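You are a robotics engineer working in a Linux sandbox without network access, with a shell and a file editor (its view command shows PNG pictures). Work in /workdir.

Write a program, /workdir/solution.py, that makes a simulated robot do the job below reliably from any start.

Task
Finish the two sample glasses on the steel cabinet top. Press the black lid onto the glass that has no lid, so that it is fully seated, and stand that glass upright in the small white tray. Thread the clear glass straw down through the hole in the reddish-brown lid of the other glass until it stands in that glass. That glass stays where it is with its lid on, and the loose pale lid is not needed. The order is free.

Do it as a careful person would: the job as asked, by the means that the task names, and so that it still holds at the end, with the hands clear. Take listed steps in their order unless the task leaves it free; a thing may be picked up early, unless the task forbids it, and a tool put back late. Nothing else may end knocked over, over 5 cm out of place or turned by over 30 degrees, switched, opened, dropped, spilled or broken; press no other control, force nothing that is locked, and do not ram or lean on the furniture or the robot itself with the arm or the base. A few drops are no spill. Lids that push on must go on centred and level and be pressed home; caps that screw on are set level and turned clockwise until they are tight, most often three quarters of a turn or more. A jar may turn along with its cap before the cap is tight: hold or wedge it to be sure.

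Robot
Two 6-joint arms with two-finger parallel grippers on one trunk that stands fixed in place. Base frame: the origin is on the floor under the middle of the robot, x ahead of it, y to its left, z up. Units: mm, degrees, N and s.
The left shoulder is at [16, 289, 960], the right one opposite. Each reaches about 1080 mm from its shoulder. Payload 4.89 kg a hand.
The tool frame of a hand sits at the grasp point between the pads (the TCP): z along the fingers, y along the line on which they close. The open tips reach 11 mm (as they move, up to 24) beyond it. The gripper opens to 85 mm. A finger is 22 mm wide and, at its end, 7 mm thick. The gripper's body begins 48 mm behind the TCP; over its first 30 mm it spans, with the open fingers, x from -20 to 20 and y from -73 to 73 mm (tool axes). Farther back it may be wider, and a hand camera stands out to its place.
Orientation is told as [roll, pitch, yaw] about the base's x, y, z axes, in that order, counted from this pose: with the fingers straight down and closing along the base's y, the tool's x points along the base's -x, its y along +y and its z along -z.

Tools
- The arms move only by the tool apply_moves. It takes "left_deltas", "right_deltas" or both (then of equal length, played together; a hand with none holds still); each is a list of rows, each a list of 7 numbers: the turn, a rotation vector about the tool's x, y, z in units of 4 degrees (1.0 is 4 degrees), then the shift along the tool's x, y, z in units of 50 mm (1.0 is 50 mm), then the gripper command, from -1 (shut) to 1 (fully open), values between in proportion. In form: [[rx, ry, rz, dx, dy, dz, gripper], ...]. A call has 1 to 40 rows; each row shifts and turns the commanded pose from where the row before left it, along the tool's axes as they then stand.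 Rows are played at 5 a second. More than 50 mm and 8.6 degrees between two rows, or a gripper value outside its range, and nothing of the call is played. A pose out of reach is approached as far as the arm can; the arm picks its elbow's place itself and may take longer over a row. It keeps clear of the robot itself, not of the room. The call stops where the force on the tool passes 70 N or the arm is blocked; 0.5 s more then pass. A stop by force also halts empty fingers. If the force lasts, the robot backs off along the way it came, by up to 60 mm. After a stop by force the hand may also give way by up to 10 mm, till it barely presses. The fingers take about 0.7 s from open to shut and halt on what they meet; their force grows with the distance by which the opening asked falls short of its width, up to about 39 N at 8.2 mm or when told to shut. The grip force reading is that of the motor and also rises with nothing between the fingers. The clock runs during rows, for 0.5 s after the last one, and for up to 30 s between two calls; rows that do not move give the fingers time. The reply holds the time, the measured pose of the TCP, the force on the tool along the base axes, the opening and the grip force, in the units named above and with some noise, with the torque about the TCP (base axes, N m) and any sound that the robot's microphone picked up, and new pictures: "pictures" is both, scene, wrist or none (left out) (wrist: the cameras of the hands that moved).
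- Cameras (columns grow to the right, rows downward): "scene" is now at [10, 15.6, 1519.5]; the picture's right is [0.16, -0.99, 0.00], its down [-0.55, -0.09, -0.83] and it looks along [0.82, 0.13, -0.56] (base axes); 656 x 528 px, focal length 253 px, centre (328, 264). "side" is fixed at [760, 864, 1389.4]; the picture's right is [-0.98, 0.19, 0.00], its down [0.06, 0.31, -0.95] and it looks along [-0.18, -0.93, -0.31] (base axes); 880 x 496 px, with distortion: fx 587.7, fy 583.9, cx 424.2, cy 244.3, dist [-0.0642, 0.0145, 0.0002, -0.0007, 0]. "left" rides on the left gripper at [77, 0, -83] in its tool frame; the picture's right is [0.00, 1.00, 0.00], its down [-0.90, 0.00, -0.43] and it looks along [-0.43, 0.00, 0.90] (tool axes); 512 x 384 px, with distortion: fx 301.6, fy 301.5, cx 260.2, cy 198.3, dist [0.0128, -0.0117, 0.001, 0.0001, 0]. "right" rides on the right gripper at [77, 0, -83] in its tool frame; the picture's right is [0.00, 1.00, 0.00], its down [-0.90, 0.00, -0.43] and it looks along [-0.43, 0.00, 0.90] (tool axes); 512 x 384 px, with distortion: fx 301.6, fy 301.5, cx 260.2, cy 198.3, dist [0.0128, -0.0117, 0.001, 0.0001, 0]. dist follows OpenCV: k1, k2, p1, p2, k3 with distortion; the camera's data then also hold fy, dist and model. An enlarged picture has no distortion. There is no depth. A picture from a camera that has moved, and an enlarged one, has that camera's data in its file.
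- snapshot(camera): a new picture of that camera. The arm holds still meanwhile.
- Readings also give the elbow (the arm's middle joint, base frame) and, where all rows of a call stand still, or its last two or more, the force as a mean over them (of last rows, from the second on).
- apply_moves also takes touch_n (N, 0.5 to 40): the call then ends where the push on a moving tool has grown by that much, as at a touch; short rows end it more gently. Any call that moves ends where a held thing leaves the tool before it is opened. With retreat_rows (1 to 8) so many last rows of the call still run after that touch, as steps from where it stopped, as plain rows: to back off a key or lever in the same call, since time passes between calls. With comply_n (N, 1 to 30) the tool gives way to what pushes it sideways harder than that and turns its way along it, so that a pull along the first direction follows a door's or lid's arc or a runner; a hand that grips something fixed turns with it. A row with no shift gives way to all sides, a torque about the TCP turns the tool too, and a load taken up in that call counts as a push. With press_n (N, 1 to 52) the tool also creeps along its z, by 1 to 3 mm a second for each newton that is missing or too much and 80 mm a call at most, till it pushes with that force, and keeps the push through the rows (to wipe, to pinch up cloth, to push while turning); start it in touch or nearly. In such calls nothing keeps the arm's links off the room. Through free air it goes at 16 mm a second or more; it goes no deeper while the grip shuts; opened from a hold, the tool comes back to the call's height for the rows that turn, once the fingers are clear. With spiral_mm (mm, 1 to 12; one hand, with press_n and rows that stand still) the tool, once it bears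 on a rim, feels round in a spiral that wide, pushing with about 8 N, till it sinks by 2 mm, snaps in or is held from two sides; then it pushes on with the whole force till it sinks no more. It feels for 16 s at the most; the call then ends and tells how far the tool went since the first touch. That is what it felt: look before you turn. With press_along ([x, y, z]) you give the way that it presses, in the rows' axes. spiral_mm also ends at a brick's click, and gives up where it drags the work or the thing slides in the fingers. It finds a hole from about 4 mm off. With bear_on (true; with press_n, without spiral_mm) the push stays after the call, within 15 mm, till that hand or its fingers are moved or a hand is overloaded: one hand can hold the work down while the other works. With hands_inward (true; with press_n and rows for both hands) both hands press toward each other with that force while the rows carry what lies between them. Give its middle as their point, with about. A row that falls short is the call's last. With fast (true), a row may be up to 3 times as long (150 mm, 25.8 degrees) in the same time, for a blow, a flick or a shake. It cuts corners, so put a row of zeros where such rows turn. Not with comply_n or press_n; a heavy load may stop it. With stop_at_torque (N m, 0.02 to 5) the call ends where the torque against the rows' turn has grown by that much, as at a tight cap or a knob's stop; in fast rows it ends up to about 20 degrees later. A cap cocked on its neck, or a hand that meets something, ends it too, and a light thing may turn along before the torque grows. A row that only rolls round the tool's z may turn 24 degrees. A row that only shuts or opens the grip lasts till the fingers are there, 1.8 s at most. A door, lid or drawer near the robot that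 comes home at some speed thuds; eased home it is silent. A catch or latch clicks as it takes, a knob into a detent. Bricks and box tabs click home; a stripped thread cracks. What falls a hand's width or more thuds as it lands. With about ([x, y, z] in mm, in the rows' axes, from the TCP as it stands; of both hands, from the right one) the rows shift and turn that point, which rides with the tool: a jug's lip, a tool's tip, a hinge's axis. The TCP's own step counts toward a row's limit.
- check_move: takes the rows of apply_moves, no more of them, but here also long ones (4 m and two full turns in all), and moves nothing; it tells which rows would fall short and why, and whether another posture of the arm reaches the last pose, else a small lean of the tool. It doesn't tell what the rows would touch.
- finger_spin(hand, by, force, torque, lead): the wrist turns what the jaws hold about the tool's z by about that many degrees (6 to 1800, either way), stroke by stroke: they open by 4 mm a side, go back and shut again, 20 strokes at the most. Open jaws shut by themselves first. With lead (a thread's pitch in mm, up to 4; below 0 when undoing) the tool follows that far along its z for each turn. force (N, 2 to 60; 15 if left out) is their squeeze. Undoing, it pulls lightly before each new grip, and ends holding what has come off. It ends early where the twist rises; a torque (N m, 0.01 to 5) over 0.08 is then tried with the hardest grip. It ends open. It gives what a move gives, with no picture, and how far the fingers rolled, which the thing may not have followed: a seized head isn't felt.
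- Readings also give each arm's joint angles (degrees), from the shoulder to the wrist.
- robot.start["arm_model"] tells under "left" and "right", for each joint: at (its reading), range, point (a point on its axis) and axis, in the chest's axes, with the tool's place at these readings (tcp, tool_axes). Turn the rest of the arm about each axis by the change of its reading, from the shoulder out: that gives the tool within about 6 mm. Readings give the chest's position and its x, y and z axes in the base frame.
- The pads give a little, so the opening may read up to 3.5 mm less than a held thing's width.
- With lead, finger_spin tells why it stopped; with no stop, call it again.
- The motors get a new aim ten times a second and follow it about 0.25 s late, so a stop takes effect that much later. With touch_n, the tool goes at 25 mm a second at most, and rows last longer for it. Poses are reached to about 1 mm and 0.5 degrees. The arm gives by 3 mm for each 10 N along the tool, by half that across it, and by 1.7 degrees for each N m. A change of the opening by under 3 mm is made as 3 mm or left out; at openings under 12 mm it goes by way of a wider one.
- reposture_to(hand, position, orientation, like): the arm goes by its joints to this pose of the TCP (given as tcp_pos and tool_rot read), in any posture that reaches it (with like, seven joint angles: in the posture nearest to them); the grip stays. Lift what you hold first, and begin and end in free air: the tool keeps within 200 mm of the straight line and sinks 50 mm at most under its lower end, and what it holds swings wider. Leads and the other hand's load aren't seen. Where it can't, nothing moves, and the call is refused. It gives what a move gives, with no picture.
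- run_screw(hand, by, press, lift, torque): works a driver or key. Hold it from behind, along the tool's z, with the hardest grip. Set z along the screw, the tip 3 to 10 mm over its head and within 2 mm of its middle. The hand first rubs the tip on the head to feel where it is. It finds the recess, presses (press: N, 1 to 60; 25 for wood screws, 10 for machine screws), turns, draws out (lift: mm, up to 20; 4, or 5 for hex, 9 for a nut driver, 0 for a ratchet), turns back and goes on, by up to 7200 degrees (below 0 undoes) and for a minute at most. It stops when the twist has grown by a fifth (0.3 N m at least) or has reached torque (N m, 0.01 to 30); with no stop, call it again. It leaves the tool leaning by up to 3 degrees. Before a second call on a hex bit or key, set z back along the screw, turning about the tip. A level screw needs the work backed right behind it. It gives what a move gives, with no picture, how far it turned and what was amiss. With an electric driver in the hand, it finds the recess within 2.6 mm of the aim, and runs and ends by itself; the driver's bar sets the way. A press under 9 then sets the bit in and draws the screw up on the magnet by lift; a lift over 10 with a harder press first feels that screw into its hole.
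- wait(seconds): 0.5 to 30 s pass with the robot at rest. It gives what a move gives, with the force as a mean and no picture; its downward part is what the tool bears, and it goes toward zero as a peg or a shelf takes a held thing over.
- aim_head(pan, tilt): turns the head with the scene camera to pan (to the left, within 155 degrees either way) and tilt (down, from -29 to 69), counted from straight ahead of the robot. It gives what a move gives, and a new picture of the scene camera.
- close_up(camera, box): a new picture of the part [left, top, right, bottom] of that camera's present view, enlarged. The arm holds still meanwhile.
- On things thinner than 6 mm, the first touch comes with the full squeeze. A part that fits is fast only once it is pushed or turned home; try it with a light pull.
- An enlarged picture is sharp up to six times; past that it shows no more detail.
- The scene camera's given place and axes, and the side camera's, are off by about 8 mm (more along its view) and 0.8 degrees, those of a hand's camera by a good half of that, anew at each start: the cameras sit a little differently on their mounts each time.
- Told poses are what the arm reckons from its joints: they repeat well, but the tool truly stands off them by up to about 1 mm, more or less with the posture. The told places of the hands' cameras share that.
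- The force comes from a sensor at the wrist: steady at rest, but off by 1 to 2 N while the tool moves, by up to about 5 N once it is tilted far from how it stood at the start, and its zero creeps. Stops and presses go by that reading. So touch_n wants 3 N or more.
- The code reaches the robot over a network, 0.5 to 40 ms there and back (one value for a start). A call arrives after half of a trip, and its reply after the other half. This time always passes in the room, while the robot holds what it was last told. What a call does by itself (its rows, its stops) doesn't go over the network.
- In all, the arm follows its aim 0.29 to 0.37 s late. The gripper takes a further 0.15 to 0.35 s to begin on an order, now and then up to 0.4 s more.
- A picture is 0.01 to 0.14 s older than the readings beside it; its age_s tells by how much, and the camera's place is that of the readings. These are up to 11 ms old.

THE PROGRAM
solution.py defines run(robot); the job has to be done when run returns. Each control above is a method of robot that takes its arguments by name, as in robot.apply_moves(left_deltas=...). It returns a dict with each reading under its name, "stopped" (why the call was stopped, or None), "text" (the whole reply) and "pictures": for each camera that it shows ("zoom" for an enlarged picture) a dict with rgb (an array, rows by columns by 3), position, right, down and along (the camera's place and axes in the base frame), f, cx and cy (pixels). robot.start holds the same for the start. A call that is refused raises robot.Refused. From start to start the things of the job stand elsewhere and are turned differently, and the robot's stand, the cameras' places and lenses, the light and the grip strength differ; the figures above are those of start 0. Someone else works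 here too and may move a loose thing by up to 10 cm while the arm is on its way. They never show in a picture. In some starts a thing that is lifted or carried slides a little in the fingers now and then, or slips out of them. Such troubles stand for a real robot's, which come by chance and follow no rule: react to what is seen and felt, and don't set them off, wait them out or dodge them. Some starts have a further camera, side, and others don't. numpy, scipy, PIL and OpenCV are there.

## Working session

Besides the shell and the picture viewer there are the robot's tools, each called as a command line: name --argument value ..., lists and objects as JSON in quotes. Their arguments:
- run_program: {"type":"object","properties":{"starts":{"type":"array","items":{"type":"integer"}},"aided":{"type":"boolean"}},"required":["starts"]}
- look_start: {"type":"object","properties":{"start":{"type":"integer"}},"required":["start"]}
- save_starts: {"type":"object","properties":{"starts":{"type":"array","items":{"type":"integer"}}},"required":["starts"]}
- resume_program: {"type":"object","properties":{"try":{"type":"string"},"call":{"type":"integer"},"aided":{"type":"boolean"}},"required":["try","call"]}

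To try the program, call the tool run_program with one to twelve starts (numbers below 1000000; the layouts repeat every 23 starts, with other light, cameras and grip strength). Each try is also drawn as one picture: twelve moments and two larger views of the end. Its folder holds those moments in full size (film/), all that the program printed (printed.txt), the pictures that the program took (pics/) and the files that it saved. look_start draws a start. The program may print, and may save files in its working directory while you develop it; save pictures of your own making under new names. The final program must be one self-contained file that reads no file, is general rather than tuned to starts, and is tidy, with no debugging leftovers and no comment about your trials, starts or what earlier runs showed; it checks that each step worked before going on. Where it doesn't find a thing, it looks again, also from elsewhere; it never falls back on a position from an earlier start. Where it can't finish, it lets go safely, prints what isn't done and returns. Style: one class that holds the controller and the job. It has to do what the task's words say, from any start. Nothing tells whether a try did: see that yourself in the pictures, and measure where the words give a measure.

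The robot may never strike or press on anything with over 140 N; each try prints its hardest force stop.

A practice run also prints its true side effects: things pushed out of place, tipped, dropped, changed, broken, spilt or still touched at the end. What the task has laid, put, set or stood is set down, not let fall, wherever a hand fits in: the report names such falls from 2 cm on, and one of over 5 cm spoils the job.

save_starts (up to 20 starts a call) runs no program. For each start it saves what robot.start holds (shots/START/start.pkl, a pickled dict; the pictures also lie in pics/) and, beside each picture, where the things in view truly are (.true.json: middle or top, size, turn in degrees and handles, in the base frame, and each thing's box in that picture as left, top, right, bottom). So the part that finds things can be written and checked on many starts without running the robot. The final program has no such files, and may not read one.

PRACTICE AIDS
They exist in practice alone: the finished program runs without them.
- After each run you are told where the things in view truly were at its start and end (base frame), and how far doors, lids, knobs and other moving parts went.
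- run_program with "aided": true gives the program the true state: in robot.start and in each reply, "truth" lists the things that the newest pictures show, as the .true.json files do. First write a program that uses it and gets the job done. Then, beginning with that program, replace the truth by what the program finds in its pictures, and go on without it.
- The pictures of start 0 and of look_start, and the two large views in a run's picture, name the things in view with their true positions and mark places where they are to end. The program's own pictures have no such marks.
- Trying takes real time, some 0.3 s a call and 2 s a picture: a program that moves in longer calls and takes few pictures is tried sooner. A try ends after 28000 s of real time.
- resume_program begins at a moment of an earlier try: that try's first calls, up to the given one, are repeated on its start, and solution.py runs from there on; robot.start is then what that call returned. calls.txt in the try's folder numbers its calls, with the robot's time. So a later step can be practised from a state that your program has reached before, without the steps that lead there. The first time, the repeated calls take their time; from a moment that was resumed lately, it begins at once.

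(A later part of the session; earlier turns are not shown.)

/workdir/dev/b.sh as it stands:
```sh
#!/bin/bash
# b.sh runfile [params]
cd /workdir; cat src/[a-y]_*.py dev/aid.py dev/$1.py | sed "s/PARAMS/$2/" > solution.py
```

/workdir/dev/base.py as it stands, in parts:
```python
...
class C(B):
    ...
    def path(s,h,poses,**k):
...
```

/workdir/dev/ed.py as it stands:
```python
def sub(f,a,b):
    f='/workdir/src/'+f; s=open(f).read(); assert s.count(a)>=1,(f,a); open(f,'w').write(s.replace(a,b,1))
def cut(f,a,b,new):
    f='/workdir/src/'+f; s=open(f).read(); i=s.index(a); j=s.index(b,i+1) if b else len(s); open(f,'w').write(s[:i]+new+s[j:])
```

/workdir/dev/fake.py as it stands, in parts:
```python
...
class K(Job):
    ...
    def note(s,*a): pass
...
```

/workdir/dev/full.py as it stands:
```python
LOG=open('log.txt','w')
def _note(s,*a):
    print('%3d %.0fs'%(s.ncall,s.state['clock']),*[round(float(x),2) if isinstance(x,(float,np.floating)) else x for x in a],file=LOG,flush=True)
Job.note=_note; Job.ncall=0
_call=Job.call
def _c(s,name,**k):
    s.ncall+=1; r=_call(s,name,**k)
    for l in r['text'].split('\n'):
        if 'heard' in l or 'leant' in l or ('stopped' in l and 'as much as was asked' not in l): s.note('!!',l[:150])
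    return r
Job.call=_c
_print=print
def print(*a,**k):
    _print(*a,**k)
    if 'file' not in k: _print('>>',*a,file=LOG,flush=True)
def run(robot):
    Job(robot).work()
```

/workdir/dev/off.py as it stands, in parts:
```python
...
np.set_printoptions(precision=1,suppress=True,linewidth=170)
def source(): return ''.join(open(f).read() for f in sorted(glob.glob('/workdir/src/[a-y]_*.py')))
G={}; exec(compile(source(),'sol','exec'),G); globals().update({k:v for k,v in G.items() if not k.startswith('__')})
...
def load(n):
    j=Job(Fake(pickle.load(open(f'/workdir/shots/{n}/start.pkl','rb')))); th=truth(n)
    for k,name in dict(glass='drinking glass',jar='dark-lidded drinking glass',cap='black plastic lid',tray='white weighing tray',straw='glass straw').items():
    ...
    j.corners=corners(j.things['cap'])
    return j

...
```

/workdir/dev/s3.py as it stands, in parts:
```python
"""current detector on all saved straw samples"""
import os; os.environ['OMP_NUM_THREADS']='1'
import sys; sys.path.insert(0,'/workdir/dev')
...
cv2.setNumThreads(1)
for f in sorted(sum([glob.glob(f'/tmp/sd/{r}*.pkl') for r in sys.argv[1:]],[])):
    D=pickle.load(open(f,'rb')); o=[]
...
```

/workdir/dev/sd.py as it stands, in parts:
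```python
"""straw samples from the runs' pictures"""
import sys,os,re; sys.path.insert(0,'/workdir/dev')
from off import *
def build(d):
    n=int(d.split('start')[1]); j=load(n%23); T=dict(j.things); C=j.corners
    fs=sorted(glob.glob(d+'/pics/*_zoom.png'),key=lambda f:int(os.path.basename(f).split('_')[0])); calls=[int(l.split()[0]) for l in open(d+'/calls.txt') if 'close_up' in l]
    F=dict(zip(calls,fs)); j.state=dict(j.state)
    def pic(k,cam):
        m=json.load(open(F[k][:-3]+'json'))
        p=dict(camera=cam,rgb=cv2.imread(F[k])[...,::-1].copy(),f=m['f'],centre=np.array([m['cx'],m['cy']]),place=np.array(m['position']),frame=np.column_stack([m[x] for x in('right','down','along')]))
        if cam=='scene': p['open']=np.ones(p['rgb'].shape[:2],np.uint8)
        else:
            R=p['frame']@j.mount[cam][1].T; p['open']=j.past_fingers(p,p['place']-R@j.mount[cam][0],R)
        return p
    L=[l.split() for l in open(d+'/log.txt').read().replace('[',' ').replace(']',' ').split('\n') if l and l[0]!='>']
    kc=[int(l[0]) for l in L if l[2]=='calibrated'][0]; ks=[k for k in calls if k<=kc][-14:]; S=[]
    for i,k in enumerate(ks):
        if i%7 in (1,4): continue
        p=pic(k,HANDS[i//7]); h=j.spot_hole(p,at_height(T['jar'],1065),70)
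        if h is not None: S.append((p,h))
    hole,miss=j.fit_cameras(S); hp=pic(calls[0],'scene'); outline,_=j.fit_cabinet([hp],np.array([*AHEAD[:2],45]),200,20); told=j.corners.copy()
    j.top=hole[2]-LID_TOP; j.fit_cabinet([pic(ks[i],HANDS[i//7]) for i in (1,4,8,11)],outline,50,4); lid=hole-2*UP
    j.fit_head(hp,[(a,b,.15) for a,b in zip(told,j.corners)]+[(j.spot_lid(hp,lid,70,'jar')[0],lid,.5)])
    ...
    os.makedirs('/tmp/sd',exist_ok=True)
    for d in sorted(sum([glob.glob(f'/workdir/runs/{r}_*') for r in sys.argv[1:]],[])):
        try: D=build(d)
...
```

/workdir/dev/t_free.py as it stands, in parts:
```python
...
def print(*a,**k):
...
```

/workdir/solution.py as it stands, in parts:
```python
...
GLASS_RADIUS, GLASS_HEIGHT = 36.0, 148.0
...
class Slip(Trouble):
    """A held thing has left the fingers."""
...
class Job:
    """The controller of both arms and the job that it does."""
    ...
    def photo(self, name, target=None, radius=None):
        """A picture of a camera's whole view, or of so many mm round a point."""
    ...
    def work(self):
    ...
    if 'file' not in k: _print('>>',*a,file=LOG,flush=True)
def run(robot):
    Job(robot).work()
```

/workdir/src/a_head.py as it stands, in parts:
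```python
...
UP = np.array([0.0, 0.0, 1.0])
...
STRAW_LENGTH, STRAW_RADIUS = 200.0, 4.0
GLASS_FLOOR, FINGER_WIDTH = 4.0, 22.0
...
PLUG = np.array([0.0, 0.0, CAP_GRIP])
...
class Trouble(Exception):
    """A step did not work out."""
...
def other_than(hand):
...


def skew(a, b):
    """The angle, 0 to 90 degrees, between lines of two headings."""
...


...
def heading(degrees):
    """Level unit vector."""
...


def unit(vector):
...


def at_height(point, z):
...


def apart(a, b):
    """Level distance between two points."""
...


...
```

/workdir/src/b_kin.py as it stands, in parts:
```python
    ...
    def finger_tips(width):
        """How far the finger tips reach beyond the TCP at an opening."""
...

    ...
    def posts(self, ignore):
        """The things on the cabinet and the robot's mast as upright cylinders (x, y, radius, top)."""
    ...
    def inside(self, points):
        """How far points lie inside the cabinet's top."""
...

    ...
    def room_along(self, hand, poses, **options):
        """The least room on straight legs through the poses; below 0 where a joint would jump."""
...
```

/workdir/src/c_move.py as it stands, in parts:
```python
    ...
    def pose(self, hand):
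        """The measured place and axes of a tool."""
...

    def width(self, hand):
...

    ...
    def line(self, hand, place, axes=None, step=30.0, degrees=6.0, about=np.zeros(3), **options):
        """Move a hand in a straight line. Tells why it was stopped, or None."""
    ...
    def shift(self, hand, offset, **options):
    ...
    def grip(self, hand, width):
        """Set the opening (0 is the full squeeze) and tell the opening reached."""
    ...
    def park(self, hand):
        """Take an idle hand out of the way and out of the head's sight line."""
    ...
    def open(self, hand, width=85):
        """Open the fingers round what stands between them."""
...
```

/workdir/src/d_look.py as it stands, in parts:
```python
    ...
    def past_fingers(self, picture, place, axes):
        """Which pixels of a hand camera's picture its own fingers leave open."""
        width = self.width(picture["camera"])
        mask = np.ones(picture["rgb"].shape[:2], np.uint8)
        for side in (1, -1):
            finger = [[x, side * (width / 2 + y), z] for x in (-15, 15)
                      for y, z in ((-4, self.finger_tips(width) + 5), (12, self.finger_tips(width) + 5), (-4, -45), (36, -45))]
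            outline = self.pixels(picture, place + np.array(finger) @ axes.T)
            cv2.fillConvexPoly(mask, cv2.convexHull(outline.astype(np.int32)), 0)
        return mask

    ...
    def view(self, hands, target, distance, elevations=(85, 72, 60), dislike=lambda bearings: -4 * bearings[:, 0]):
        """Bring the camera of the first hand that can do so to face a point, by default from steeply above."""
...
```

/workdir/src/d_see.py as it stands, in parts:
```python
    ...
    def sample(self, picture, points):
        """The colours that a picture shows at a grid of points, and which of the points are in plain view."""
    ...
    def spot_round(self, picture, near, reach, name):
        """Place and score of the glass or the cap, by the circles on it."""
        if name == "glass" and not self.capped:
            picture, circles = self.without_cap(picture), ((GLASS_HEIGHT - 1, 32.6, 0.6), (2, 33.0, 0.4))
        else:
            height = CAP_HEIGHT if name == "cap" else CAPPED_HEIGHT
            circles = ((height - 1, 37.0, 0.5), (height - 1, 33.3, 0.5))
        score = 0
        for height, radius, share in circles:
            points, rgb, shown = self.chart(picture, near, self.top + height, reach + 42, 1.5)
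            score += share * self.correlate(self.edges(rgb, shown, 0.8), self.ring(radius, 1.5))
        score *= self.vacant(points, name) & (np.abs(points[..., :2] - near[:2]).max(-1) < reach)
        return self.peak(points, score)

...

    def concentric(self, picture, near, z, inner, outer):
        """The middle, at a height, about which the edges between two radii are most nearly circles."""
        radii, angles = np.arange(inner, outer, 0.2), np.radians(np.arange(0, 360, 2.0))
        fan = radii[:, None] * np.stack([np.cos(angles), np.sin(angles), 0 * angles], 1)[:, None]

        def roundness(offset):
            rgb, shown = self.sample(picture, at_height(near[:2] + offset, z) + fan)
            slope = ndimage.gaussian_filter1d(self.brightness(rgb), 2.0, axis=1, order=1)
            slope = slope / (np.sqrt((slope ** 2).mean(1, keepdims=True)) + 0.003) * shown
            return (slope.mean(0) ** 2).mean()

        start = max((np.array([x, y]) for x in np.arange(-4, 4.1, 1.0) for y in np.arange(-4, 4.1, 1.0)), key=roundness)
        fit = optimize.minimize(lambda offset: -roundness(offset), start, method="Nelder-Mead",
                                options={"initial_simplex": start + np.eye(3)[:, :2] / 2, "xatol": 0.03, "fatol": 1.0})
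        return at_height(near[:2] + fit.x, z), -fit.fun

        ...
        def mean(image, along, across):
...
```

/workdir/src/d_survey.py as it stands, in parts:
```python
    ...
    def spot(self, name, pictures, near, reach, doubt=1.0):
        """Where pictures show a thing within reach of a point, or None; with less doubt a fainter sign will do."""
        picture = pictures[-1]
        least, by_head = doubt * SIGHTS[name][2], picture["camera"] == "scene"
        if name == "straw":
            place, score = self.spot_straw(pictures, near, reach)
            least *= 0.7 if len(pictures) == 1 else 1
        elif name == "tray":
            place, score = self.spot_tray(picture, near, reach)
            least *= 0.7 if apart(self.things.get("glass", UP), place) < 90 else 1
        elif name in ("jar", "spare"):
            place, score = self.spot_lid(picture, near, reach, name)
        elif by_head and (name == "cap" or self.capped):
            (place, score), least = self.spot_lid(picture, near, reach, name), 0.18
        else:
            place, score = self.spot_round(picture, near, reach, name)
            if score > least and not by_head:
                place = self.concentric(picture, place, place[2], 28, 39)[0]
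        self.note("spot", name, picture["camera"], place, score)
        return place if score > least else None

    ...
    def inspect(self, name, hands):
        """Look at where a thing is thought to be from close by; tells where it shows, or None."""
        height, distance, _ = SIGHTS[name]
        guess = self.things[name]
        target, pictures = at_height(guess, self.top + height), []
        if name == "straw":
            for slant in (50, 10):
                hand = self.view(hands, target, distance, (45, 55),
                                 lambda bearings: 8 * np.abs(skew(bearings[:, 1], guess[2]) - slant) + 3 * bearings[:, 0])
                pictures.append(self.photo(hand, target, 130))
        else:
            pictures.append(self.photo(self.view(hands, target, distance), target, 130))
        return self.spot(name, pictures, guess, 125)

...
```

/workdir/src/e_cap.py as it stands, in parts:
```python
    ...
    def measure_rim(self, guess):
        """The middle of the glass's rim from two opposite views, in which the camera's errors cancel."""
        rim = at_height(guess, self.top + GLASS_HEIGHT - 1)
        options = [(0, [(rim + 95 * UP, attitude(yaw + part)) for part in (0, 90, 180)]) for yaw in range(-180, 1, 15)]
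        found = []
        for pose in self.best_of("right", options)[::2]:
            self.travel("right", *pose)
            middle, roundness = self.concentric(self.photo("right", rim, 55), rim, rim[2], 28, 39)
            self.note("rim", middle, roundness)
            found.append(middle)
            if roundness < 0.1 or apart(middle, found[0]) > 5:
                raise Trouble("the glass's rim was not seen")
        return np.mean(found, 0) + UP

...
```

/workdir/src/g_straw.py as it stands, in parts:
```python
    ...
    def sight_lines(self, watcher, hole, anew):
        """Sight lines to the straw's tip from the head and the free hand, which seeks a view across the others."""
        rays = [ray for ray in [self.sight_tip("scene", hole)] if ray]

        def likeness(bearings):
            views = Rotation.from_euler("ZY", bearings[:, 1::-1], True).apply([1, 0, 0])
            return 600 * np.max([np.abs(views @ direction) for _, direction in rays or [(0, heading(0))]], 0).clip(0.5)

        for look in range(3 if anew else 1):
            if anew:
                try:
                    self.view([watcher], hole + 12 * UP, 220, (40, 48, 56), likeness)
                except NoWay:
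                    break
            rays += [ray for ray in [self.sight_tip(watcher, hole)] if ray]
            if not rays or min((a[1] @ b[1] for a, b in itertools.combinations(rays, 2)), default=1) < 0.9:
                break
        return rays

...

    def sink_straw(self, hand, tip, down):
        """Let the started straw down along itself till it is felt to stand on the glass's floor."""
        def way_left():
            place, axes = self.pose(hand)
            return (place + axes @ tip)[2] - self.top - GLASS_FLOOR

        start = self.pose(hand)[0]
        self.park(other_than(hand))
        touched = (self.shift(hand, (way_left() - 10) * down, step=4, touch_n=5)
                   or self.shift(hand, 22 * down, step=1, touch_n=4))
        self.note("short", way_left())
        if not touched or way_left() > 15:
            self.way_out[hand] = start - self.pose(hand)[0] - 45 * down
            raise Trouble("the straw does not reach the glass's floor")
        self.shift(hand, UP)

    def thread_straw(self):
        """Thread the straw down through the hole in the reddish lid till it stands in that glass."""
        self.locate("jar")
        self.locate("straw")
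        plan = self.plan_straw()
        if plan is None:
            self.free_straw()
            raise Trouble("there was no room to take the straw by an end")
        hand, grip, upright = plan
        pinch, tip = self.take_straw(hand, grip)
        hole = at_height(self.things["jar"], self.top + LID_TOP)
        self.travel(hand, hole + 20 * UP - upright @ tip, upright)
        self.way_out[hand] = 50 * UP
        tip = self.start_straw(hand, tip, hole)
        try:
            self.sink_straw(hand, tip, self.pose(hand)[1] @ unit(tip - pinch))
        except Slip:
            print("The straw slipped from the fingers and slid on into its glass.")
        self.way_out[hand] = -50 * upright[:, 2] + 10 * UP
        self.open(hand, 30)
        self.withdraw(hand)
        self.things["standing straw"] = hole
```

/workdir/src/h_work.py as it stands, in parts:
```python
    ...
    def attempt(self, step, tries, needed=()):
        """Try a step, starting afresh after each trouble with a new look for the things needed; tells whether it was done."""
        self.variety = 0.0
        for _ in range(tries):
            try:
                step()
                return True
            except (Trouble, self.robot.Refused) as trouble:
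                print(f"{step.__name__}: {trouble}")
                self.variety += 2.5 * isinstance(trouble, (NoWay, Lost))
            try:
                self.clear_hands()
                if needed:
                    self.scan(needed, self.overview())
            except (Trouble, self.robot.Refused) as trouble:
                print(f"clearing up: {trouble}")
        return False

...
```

View /tmp/m1.png

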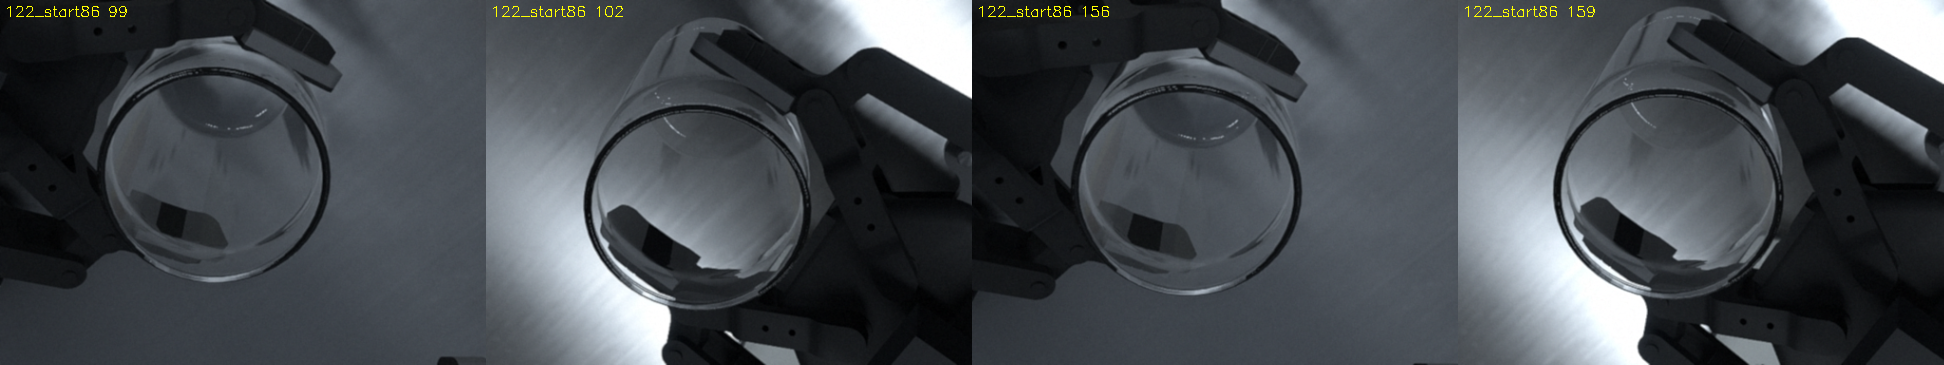

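```bash
cd /workdir && cat > dev/rim.py <<'EOF'
import os; os.environ['OMP_NUM_THREADS']='1'
import sys; sys.path.insert(0,'/workdir/dev')
from sd import *
cv2.setNumThreads(1)
for f in sorted(sum([glob.glob(f'/tmp/sd/{r}*.pkl') for r in sys.argv[1:]],[])):
    D=pickle.load(open(f,'rb')); d='/workdir/runs/'+f[8:-4]; j=load(D['n']%23); T=dict(j.things); j.trim=D['trim']; j.top=D['top']; j.corners=D['corners']
    fs=sorted(glob.glob(d+'/pics/*_zoom.png'),key=lambda f:int(os.path.basename(f).split('_')[0])); calls=[int(l.split()[0]) for l in open(d+'/calls.txt') if 'close_up' in l]
    F=dict(zip(calls,fs))
    def pic(k,cam):
        m=json.load(open(F[k][:-3]+'json'))
        p=dict(camera=cam,rgb=cv2.imread(F[k])[...,::-1].copy(),f=m['f'],centre=np.array([m['cx'],m['cy']]),place=np.array(m['position']),frame=np.column_stack([m[x] for x in('right','down','along')]))
        R=p['frame']@j.mount[cam][1].T; p['open']=j.past_fingers(p,p['place']-R@j.mount[cam][0],R); return p
    L=[l.split() for l in open(d+'/log.txt').read().replace('[',' ').replace(']',' ').split('\n') if l and l[0]!='>']
    G=[l for l in L if l[2:4]==['spot','glass'] and l[4]!='scene']; R=[l for l in L if l[2]=='rim']; o=[]
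    first=G[0]; reg=[l for l in G if int(l[0])<int(R[0][0])][-1]; ref=np.mean([np.array(l[3:6],float) for l in R[:2]],0)
    for l,t in((first,T['glass']),(reg,ref)):
        p=pic(int(l[0]),l[4]); pl,sc=j.spot_round(p,at_height(np.array(l[5:7],float),0),30,'glass')
        a,ra=j.concentric(p,pl,pl[2],28,39); b,rb=j.concentric(p,pl,j.top+147,28,39)
        o.append('ring %.1f foot %.1f/%.2f rim %.1f/%.2f'%(apart(pl,t),apart(a,t),ra,apart(b,t),rb))
    print(f[8:-4],' | '.join(o),flush=True)
EOF
python dev/rim.py 121 122 119
```

```text
119_start60 ring 1.4 foot 2.4/0.30 rim 2.2/0.87 | ring 2.2 foot 1.8/0.23 rim 1.9/0.59
119_start61 ring 0.9 foot 2.3/0.18 rim 1.0/0.87 | ring 1.0 foot 0.9/0.26 rim 1.5/0.58
119_start62 ring 2.2 foot 2.0/0.31 rim 0.5/0.85 | ring 3.0 foot 0.9/0.16 rim 0.8/0.59
119_start63 ring 0.8 foot 1.0/0.68 rim 1.1/0.85 | ring 0.7 foot 1.1/0.17 rim 0.4/0.59
119_start64 ring 1.7 foot 0.5/0.57 rim 0.8/0.59 | ring 2.6 foot 0.3/0.15 rim 0.4/0.52
119_start65 ring 1.7 foot 3.0/0.49 rim 3.1/0.77 | ring 2.1 foot 1.3/0.16 rim 2.6/0.66
119_start66 ring 445.0 foot 449.3/0.08 rim 441.2/0.10 | ring 1.4 foot 2.1/0.19 rim 0.4/0.62
119_start67 ring 283.1 foot 280.5/0.06 rim 279.4/0.06 | ring 2.0 foot 1.3/0.18 rim 0.3/0.57
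119_start68 ring 0.9 foot 4.2/0.18 rim 0.7/0.86 | ring 0.9 foot 1.0/0.21 rim 0.5/0.60
119_start69 ring 2.4 foot 3.6/0.16 rim 1.3/0.81 | ring 1.1 foot 2.4/0.26 rim 1.2/0.38
119_start70 ring 1.8 foot 0.3/0.42 rim 1.5/0.88 | ring 1.1 foot 1.0/0.31 rim 1.8/0.47
119_start71 ring 3.2 foot 4.4/0.29 rim 1.0/0.83 | ring 1.6 foot 2.5/0.20 rim 0.4/0.52
121_start72 ring 2.0 foot 4.1/0.22 rim 2.8/0.86 | ring 3.4 foot 1.0/0.14 rim 1.1/0.50
121_start73 ring 1.5 foot 0.9/0.34 rim 1.5/0.83 | ring 1.6 foot 1.2/0.21 rim 0.2/0.62
121_start74 ring 1.5 foot 3.5/0.18 rim 0.8/0.83 | ring 1.4 foot 1.2/0.17 rim 0.4/0.63
121_start75 ring 2.4 foot 2.0/0.38 rim 1.1/0.87 | ring 1.4 foot 1.1/0.18 rim 0.8/0.55
121_start76 ring 2.7 foot 2.7/0.26 rim 1.0/0.86 | ring 0.7 foot 0.4/0.26 rim 0.6/0.60
121_start77 ring 3.4 foot 1.4/0.67 rim 1.7/0.78 | ring 1.0 foot 0.8/0.25 rim 1.0/0.62
121_start78 ring 2.0 foot 2.1/0.20 rim 1.4/0.86 | ring 2.3 foot 1.7/0.20 rim 0.9/0.57
121_start79 ring 1.8 foot 1.1/0.25 rim 1.0/0.87 | ring 1.6 foot 0.8/0.22 rim 0.1/0.68
121_start80 ring 2.3 foot 3.3/0.22 rim 0.5/0.87 | ring 3.3 foot 1.5/0.18 rim 1.2/0.62
121_start81 ring 1.4 foot 1.3/0.50 rim 1.5/0.86 | ring 1.5 foot 1.1/0.29 rim 0.1/0.39
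121_start82 ring 1.8 foot 2.1/0.56 rim 1.9/0.87 | ring 0.7 foot 1.2/0.21 rim 1.4/0.56
121_start83 ring 1.1 foot 1.7/0.25 rim 1.3/0.87 | ring 1.2 foot 0.6/0.36 rim 0.4/0.62
122_start78 ring 2.0 foot 2.4/0.21 rim 1.2/0.86 | ring 1.8 foot 1.1/0.21 rim 0.4/0.57
122_start84 ring 231.2 foot 227.8/0.02 rim 223.1/0.18 | ring 2.2 foot 0.7/0.27 rim 0.7/0.47
122_start85 ring 1.6 foot 1.5/0.34 rim 0.8/0.87 | ring 1.6 foot 0.8/0.21 rim 1.0/0.56
122_start86 ring 2.7 foot 4.2/0.29 rim 1.7/0.83 | ring 1.0 foot 3.9/0.22 rim 1.1/0.56
122_start87 ring 1.2 foot 2.2/0.62 rim 2.1/0.59 | ring 2.4 foot 0.9/0.18 rim 0.7/0.58
122_start88 ring 2.7 foot 1.8/0.32 rim 0.9/0.86 | ring 2.2 foot 2.6/0.21 rim 0.8/0.53
122_start89 ring 2.9 foot 2.5/0.23 rim 0.9/0.86 | ring 2.8 foot 5.8/0.14 rim 1.4/0.75
122_start90 ring 1.2 foot 2.1/0.22 rim 1.3/0.88 | ring 2.5 foot 1.1/0.23 rim 0.7/0.63
122_start91 ring 1.6 foot 1.4/0.19 rim 0.8/0.86 | ring 3.2 foot 0.9/0.22 rim 1.3/0.62
122_start92 ring 2.2 foot 1.1/0.23 rim 1.3/0.81 | ring 0.6 foot 1.1/0.26 rim 0.0/0.50
122_start93 ring 2.9 foot 2.1/0.40 rim 1.8/0.86 | ring 2.1 foot 2.3/0.31 rim 0.6/0.39
122_start94 ring 1.2 foot 0.7/0.30 rim 1.8/0.80 | ring 0.2 foot 1.1/0.17 rim 1.0/0.57
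```

```bash
cd /workdir && python - <<'EOF'
import sys; sys.path.insert(0,'dev')
from ed import *
sub('d_see.py','((GLASS_HEIGHT - 1, 32.6, 0.6), (2, 33.0, 0.4))','((2, 33.0, 0.4), (GLASS_HEIGHT - 1, 32.6, 0.6))')
sub('d_see.py','''    def concentric(self, picture, near, z, inner, outer):
        """The middle, at a height, about which the edges between two radii are most nearly circles."""
        radii, angles = np.arange(inner, outer, 0.2),''','''    def concentric(self, picture, near):
        """The middle, level with a point near it, about which a rim's edges are most nearly circles; and how nearly."""
        radii, angles = np.arange(28, 39, 0.2),''')
sub('d_see.py','self.sample(picture, at_height(near[:2] + offset, z) + fan)','self.sample(picture, near + [*offset, 0] + fan)')
sub('d_see.py','return at_height(near[:2] + fit.x, z), -fit.fun','return near + [*fit.x, 0], -fit.fun')
sub('d_survey.py','self.concentric(picture, place, place[2], 28, 39)[0]','self.concentric(picture, place)[0]')
sub('e_cap.py','self.concentric(self.photo("right", rim, 55), rim, rim[2], 28, 39)','self.concentric(self.photo("right", rim, 55), rim)')
sub('e_cap.py','if roundness < 0.1 or','if roundness < 0.13 or')
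EOF
cat > dev/final.py <<'EOF'
"""build the tidy solution.py"""
import glob,re,sys
s=''.join(open(f).read() for f in sorted(glob.glob('/workdir/src/[a-y]_*.py')))
s=re.sub(r'^ *self\.note\(.*\)\n','',s,flags=re.M)
s=re.sub(r'^ *(log = \[\]|log\.append\(.*\))\n','',s,flags=re.M)
s=re.sub(r'(?<=[^\n])\n(    # -----)',r'\n\n\1',s)
s=re.sub(r'\n{3,}(    )',r'\n\n\1',s)
s=s.rstrip('\n')+'\n\n\ndef run(robot):\n    Job(robot).work()\n'
open(sys.argv[1] if len(sys.argv)>1 else '/workdir/solution.py','w').write(s)
EOF
python dev/final.py /tmp/final.py; python -m pyflakes /tmp/final.py 2>&1 | head; awk 'length>120{print FILENAME": "FNR": "length}' /tmp/final.py; wc -l /tmp/final.py; python - <<'EOF'
import re,ast
s=open('/tmp/final.py').read(); t=ast.parse(s)
names=[n.name for n in ast.walk(t) if isinstance(n,(ast.FunctionDef,ast.ClassDef))]+re.findall(r'\b[A-Z][A-Z_]{2,}\b',s)
print([n for n in set(names) if len(re.findall(r'\b'+n+r'\b',s))<2])
# locals assigned but unused
for f in ast.walk(t):
    if isinstance(f,ast.FunctionDef):
        st={n.id for n in ast.walk(f) if isinstance(n,ast.Name) and isinstance(n.ctx,ast.Store)}|{a.arg for a in f.args.args}
        ld={n.id for n in ast.walk(f) if isinstance(n,ast.Name) and isinstance(n.ctx,ast.Load)}
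        if st-ld-{'_'}: print(f.name,st-ld-{'_'})
EOF
```

```text
python3.13: No module named pyflakes
/tmp/final.py: 477: 127
/tmp/final.py: 485: 122
/tmp/final.py: 784: 125
/tmp/final.py: 882: 122
/tmp/final.py: 923: 122
/tmp/final.py: 1023: 123
/tmp/final.py: 1034: 123
/tmp/final.py: 1178: 122
/tmp/final.py: 1183: 127
/tmp/final.py: 1289: 122
/tmp/final.py: 1502: 126
1534 /tmp/final.py
['MORPH_GRADIENT', 'INTER_NEAREST', 'MORPH_TOPHAT', 'INTER_LINEAR', 'run', 'BORDER_REPLICATE', '__init__']
sight_lines {'look'}
```

```bash
cd /workdir && cat runs/1{09,1,2}*/printed.txt | grep -v '^ *[0-9]' | sed 's/\[.*//' | sort | uniq -c | sort -rn | head -40; grep -l 'cap slipped' runs/*/printed.txt runs/*/log.txt 2>/dev/null | head; awk 'length>120{print FILENAME": "FNR": "$0}' src/*.py
```

```text
     48 Done.
     17 clearing up: the right hand finds no free way to 
     13 stand_in_tray: the glass was not found
     11 thread_straw: the straw was not found
     11 thread_straw: the straw slipped out of the right hand
     10 up tcp 
     10 thread_straw: the straw's tip does not find the hole
     10 cap_glass: the right hand finds no room to work
      9 thread_straw: the right hand missed the straw
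      8 thread_straw: no hand has room to thread the straw
      8 clearing up: the left hand has no room at 
      6 thread_straw: no hand has room to pinch the straw
      6 thread_straw: no hand finds a place to look from
      6 cap_glass: the glass's rim was not seen
      4 thread_straw: the straw sticks in the hole
      4 stand_in_tray: the glass does not stand in the tray
      4 stand_in_tray: no hand finds a place to look from
      4 cap_glass: no hand finds a place to look from
      3 stand_in_tray: the tray is no longer in its place
      3 Not done: the straw is not threaded.
      3 Not done: the glass does not stand in the tray; the straw is not threaded.
      3 Not done: the black lid is not seated.
      2 thread_straw: the load slipped out of the left hand
      2 thread_straw: the left hand missed the straw
      2 stand_in_tray: the glass does not stand in the left hand
      2 clear_hands: the right hand finds no free way to 
      2 clear_hands: the left hand has no room at 
      2 Not done: the glass does not stand in the tray.
      2 
      1 {'name': 'drinking glass', 'centre': 
      1 {'name': 'black plastic lid', 'centre': 
      1 up 347.9s tcp 
      1 up 346.9s tcp 
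      1 up 345.9s tcp 
      1 up 344.8s tcp 
      1 thread_straw: the straw slipped out of the left hand
      1 thread_straw: the fingers came down on the straw
      1 tcp 
      1 start tcp 
      1 start 546.5s tcp 
src/d_look.py: 43:                       for y, z in ((-4, self.finger_tips(width) + 5), (12, self.finger_tips(width) + 5), (-4, -45), (36, -45))]
src/d_look.py: 51:         frames = Rotation.from_euler("ZYZ", np.column_stack([grid[:, 1], -90 - grid[:, 0], grid[:, 2]]), True).as_matrix()
src/d_see.py: 262:         sides = np.exp(-0.5 * ((np.abs(cells.imag) - STRAW_RADIUS + 0.45) / 0.45) ** 2) * (cells.real > 0) * (cells.real < 8)
src/d_survey.py: 61:                                  lambda bearings: 8 * np.abs(skew(bearings[:, 1], guess[2]) - slant) + 3 * bearings[:, 0])
src/d_survey.py: 102:                 gaps = [np.minimum(np.abs((bearings - before + 180) % 360 - 180) @ [1, 0.6, 0.8], 100) for before in used]
src/e_cap.py: 63:         return min(np.min(np.linalg.norm(posts[:, :2] - spot[:2], axis=1) - posts[:, 2] - margins), self.inside(spot) - 60)
src/e_cap.py: 74:         for (cost, spot), yaw in itertools.product(sorted(spots, key=lambda option: option[0])[:80:2], range(-90, 91, 15)):
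src/e_cap.py: 222:         """Work the cap's plug into the glass: set on slightly tilted, it finds its way in under a light, steady twist."""
src/e_cap.py: 227:             return self.line(hand, centre + height * UP + aside * heading(yaw + 90) - axes @ PLUG, axes, about=PLUG, **options)
src/g_straw.py: 17:         return self.room_along(hand, [(place + 60 * UP, axes), (place, axes)], ignore=("straw", "table", "arm"), width=30)
src/h_work.py: 32:         """Try a step, starting afresh after each trouble with a new look for the things needed; tells whether it was done."""
```

```bash
cd /workdir && python - <<'EOF'
import sys; sys.path.insert(0,'dev')
from ed import *
cut('d_look.py','''        width = self.width(picture["camera"])''','''            outline = self.pixels''','''        width = self.width(picture["camera"])
        tip, mask = self.finger_tips(width) + 5, np.ones(picture["rgb"].shape[:2], np.uint8)
        for side in (1, -1):
            finger = [[x, side * (width / 2 + y), z]
                      for x in (-15, 15) for y, z in ((-4, tip), (12, tip), (-4, -45), (36, -45))]
''')
sub('d_look.py','''        frames = Rotation.from_euler("ZYZ", np.column_stack([grid[:, 1], -90 - grid[:, 0], grid[:, 2]]), True).as_matrix()
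''','''        elevation, azimuth, roll = grid.T
        frames = Rotation.from_euler("ZYZ", np.column_stack([azimuth, -90 - elevation, roll]), True).as_matrix()
''')
sub('d_see.py','''        sides = np.exp(-0.5 * ((np.abs(cells.imag) - STRAW_RADIUS + 0.45) / 0.45) ** 2) * (cells.real > 0) * (cells.real < 8)
''','''        sides = np.exp(-0.5 * ((np.abs(cells.imag) - STRAW_RADIUS + 0.45) / 0.45) ** 2)
        sides *= (cells.real > 0) & (cells.real < 8)
''')
sub('d_survey.py','''            for slant in (50, 10):
                hand = self.view(hands, target, distance, (45, 55),
                                 lambda bearings: 8 * np.abs(skew(bearings[:, 1], guess[2]) - slant) + 3 * bearings[:, 0])
                pictures.append(self.photo(hand, target, 130))
''','''            for slant in (50, 10):
                def off_slant(bearings):
                    return 8 * np.abs(skew(bearings[:, 1], guess[2]) - slant) + 3 * bearings[:, 0]

                pictures.append(self.photo(self.view(hands, target, distance, (45, 55), off_slant), target, 130))
''')
sub('d_survey.py','''                gaps = [np.minimum(np.abs((bearings - before + 180) % 360 - 180) @ [1, 0.6, 0.8], 100) for before in used]
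                return -6 * np.min(gaps, 0) if used else -4 * bearings[:, 0]
''','''                gaps = [np.abs((bearings - before + 180) % 360 - 180) @ [1, 0.6, 0.8] for before in used]
                return -6 * np.min(gaps, 0).clip(0, 100) if used else -4 * bearings[:, 0]
''')
sub('e_cap.py','''        return min(np.min(np.linalg.norm(posts[:, :2] - spot[:2], axis=1) - posts[:, 2] - margins), self.inside(spot) - 60)
''','''        gaps = np.linalg.norm(posts[:, :2] - spot[:2], axis=1) - posts[:, 2] - margins
        return min(gaps.min(), self.inside(spot) - 60)
''')
sub('e_cap.py','''        for (cost, spot), yaw in itertools.product(sorted(spots, key=lambda option: option[0])[:80:2], range(-90, 91, 15)):
''','''        spots.sort(key=lambda option: option[0])
        for (cost, spot), yaw in itertools.product(spots[:80:2], range(-90, 91, 15)):
''')
sub('e_cap.py','''"""Work the cap's plug into the glass: set on slightly tilted, it finds its way in under a light, steady twist."""''','''"""Set the cap on slightly tilted and work its plug in with a light, steady twist; tells how far it sank."""''')
sub('e_cap.py','''            return self.line(hand, centre + height * UP + aside * heading(yaw + 90) - axes @ PLUG, axes, about=PLUG, **options)
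''','''            plug = centre + height * UP + aside * heading(yaw + 90)
            return self.line(hand, plug - axes @ PLUG, axes, about=PLUG, **options)
''')
sub('g_straw.py','''        return self.room_along(hand, [(place + 60 * UP, axes), (place, axes)], ignore=("straw", "table", "arm"), width=30)
''','''        poses = [(place + 60 * UP, axes), (place, axes)]
        return self.room_along(hand, poses, ignore=("straw", "table", "arm"), width=30)
''')
sub('g_straw.py','for look in range(3','for _ in range(3')
sub('h_work.py','''"""Try a step, starting afresh after each trouble with a new look for the things needed; tells whether it was done."""''','''"""Try a step; after any trouble, let go and look anew for the things needed. Tells whether it was done."""''')
sub('h_work.py','except (Trouble, self.robot.Refused) as trouble:','except Exception as trouble:')
sub('h_work.py','except (Trouble, self.robot.Refused) as trouble:','except Exception as trouble:')
cut('g_straw.py','    def sink_straw','    def thread_straw','''    def sink_straw(self, hand, tip, down):
        """Let the started straw down along itself till it is felt to stand on the glass's floor."""
        def way_left():
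            place, axes = self.pose(hand)
            return (place + axes @ tip)[2] - self.top - GLASS_FLOOR

        start = self.pose(hand)[0]
        self.park(other_than(hand))
        try:
            touched = (self.shift(hand, (way_left() - 10) * down, step=4, touch_n=5)
                       or self.shift(hand, 22 * down, step=1, touch_n=4))
        except Slip:
            self.open(hand, 30)
            if self.shift(hand, way_left() * down, step=5, touch_n=5) or not 5 < self.grip(hand, 6) < 10:
                raise
            return
        self.note("short", way_left())
        if not touched or way_left() > 15:
            self.way_out[hand] = start - self.pose(hand)[0] - 45 * down
            raise Trouble("the straw does not reach the glass's floor")
        self.shift(hand, UP)

''')
cut('g_straw.py','''        try:
            self.sink_straw''','''        self.way_out[hand] = -50 * upright''','''        self.sink_straw(hand, tip, self.pose(hand)[1] @ unit(tip - pinch))
''')
EOF
sed -n '/def sink_straw/,$p' src/g_straw.py; grep -n 'short\|offset\|bump' runs/122_start88/log.txt; tail -22 runs/122_start88/calls.txt
```

```text
    def sink_straw(self, hand, tip, down):
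        """Let the started straw down along itself till it is felt to stand on the glass's floor."""
        def way_left():
            place, axes = self.pose(hand)
            return (place + axes @ tip)[2] - self.top - GLASS_FLOOR

        start = self.pose(hand)[0]
        self.park(other_than(hand))
        try:
            touched = (self.shift(hand, (way_left() - 10) * down, step=4, touch_n=5)
                       or self.shift(hand, 22 * down, step=1, touch_n=4))
        except Slip:
            self.open(hand, 30)
            if self.shift(hand, way_left() * down, step=5, touch_n=5) or not 5 < self.grip(hand, 6) < 10:
                raise
            return
        self.note("short", way_left())
        if not touched or way_left() > 15:
            self.way_out[hand] = start - self.pose(hand)[0] - 45 * down
            raise Trouble("the straw does not reach the glass's floor")
        self.shift(hand, UP)

    def thread_straw(self):
        """Thread the straw down through the hole in the reddish lid till it stands in that glass."""
        self.locate("jar")
        self.locate("straw")
        plan = self.plan_straw()
        if plan is None:
            self.free_straw()
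            raise Trouble("there was no room to take the straw by an end")
        hand, grip, upright = plan
        pinch, tip = self.take_straw(hand, grip)
        hole = at_height(self.things["jar"], self.top + LID_TOP)
        self.travel(hand, hole + 20 * UP - upright @ tip, upright)
        self.way_out[hand] = 50 * UP
        tip = self.start_straw(hand, tip, hole)
        self.sink_straw(hand, tip, self.pose(hand)[1] @ unit(tip - pinch))
        self.way_out[hand] = -50 * upright[:, 2] + 10 * UP
        self.open(hand, 30)
        self.withdraw(hand)
        self.things["standing straw"] = hole
48:263 463s offset [ 3.86 -4.35 20.7 ] 0.08
51:267 466s offset [-2.81  4.18 15.06] 0.02
54:270 467s offset [-0.3   0.12 10.96] 0.09
55:283 494s short -0.64
268 466.9 s apply_moves
269 466.9 s close_up
270 466.9 s close_up
271 468.2 s apply_moves
272 469.1 s apply_moves
273 470.0 s apply_moves
274 470.9 s apply_moves
275 471.8 s apply_moves
276 472.6 s apply_moves
277 473.5 s apply_moves
278 474.4 s apply_moves
279 479.1 s apply_moves
280 479.1 s check_move
281 483.4 s apply_moves
282 490.3 s apply_moves
283 493.9 s apply_moves
284 494.8 s apply_moves
285 496.6 s apply_moves
286 498.3 s apply_moves
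287 498.4 s check_move
288 502.4 s apply_moves
289 503.4 s apply_moves
```

```bash
cd /workdir && python - <<'EOF'
import sys; sys.path.insert(0,'dev')
from ed import *
sub('g_straw.py','''        except Slip:
            self.open(hand, 30)
''','''        except Slip:
            # The lid guides a straw that slips now, so feel for its top where it should have come to stand.
            self.open(hand, 30)
''')
s=open('dev/full.py').read()
s+='''
_sink=Job.sink_straw
def _s(s,hand,tip,down):
    def fake(h,*a,**k):
        del s.shift
        s.shift(h,60*down,step=4); s.grip(h,14); s.load[h]=np.zeros((0,4)); raise Slip('test slip')
    _park=s.park; _park(other_than(hand)); s.shift=fake
    _sink(s,hand,tip,down); s.note('felt',s.width(hand))
Job.sink_straw=_s
'''
open('dev/slip.py','w').write(s)
EOF
dev/b.sh slip; python -c "import ast;ast.parse(open('/workdir/solution.py').read())"
```

```text
(no output)
```

run_program --starts '[88]' --aided true

```text
start 88: the program ran to its end; ended at 518 s after 293 calls; force stops 0; side effects: none; picture: runs/123_start88/film.png
truly, at the start (base frame, mm): drinking glass middle [571.0, 93.0, 985.0], turned 119.0 degrees; white weighing tray top [912.0, 157.0, 913.0], turned -85.0 degrees; glass straw middle [637.0, -218.0, 915.0], turned -140.0 degrees; dark-lidded drinking glass middle [737.0, -89.0, 985.0], turned 4.0 degrees; black plastic lid middle [460.0, -35.0, 927.0], turned -45.0 degrees; dark bamboo lid middle [737.0, -89.0, 1058.0], turned 4.0 degrees
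truly, at the end (base frame, mm): drinking glass middle [915.0, 156.0, 989.0], turned 107.0 degrees; white weighing tray top [912.0, 157.0, 913.0], turned -85.0 degrees; glass straw middle [738.0, -89.0, 1015.0], turned -22.0 degrees; dark-lidded drinking glass middle [737.0, -89.0, 985.0], turned 4.0 degrees
truly, parts that move: top supply cabinet drawer slides from 0 (shut) to 475 (open) mm: 0 at the start, 0 to 0 on the way, 0 at the end; second supply cabinet drawer slides from 0 (shut) to 475 (open) mm: 0 at the start, 0 to 0 on the way, 0 at the end
Done.
```

```bash
cd /workdir; tail -8 runs/123_start88/log.txt; python dev/final.py && awk 'length>120' solution.py; python -c "import ast;ast.parse(open('/workdir/solution.py').read())"; grep -n '#' solution.py; dev/b.sh full
```

```text
267 476s tip left [-0.29 -0.12 -0.  ] [  6.65 -11.03  12.  ] 0.53
270 478s tip left [-0.25 -0.09 -0.  ] [  6.56 -11.07  12.  ] 0.53
270 478s offset [ 0.79 -1.23 20.78] 0.05
272 479s tip scene [-1.75  0.68 -0.  ] [-0.47  1.08 12.  ] 0.61
273 479s tip left [-0.2  -0.12 -0.  ] [-0.57  0.73 12.  ] 0.66
273 479s offset [-0.78  1.08 12.25] 0.07
289 509s felt 7.7
>> Done.
16:# Sizes of the work (mm).
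27:# Where things are held: heights of the TCP over their feet, and the tool's lean for the glass. The capped glass is
28:# held by its cap, so that it stays upright if the grip gives.
33:# The glass is carried this low, round all that lies about; only the tray's rim is passed higher.
36:# For each thing: the height looked at, the camera's distance, and the least score that counts as seen.
40:# A pinch on the lying straw: which end (0 or 180), the tool's lean along it, its roll, its cant across it, how far in.
114:    # ------------------------------------------------------------------ kinematics
295:    # ------------------------------------------------------------------ motion
435:    # ------------------------------------------------------------------ cameras
524:    # ------------------------------------------------------------------ pictures
764:                    score *= self.inside(points) > 22  # an edge of the top makes such a streak too
826:    # ------------------------------------------------------------------ finding things
967:    # ------------------------------------------------------------------ the glass
1141:    # ------------------------------------------------------------------ the cap
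1280:    # ------------------------------------------------------------------ the straw
1453:            # The lid guides a straw that slips now, so feel for its top where it should have come to stand.
1483:    # ------------------------------------------------------------------ the job
```

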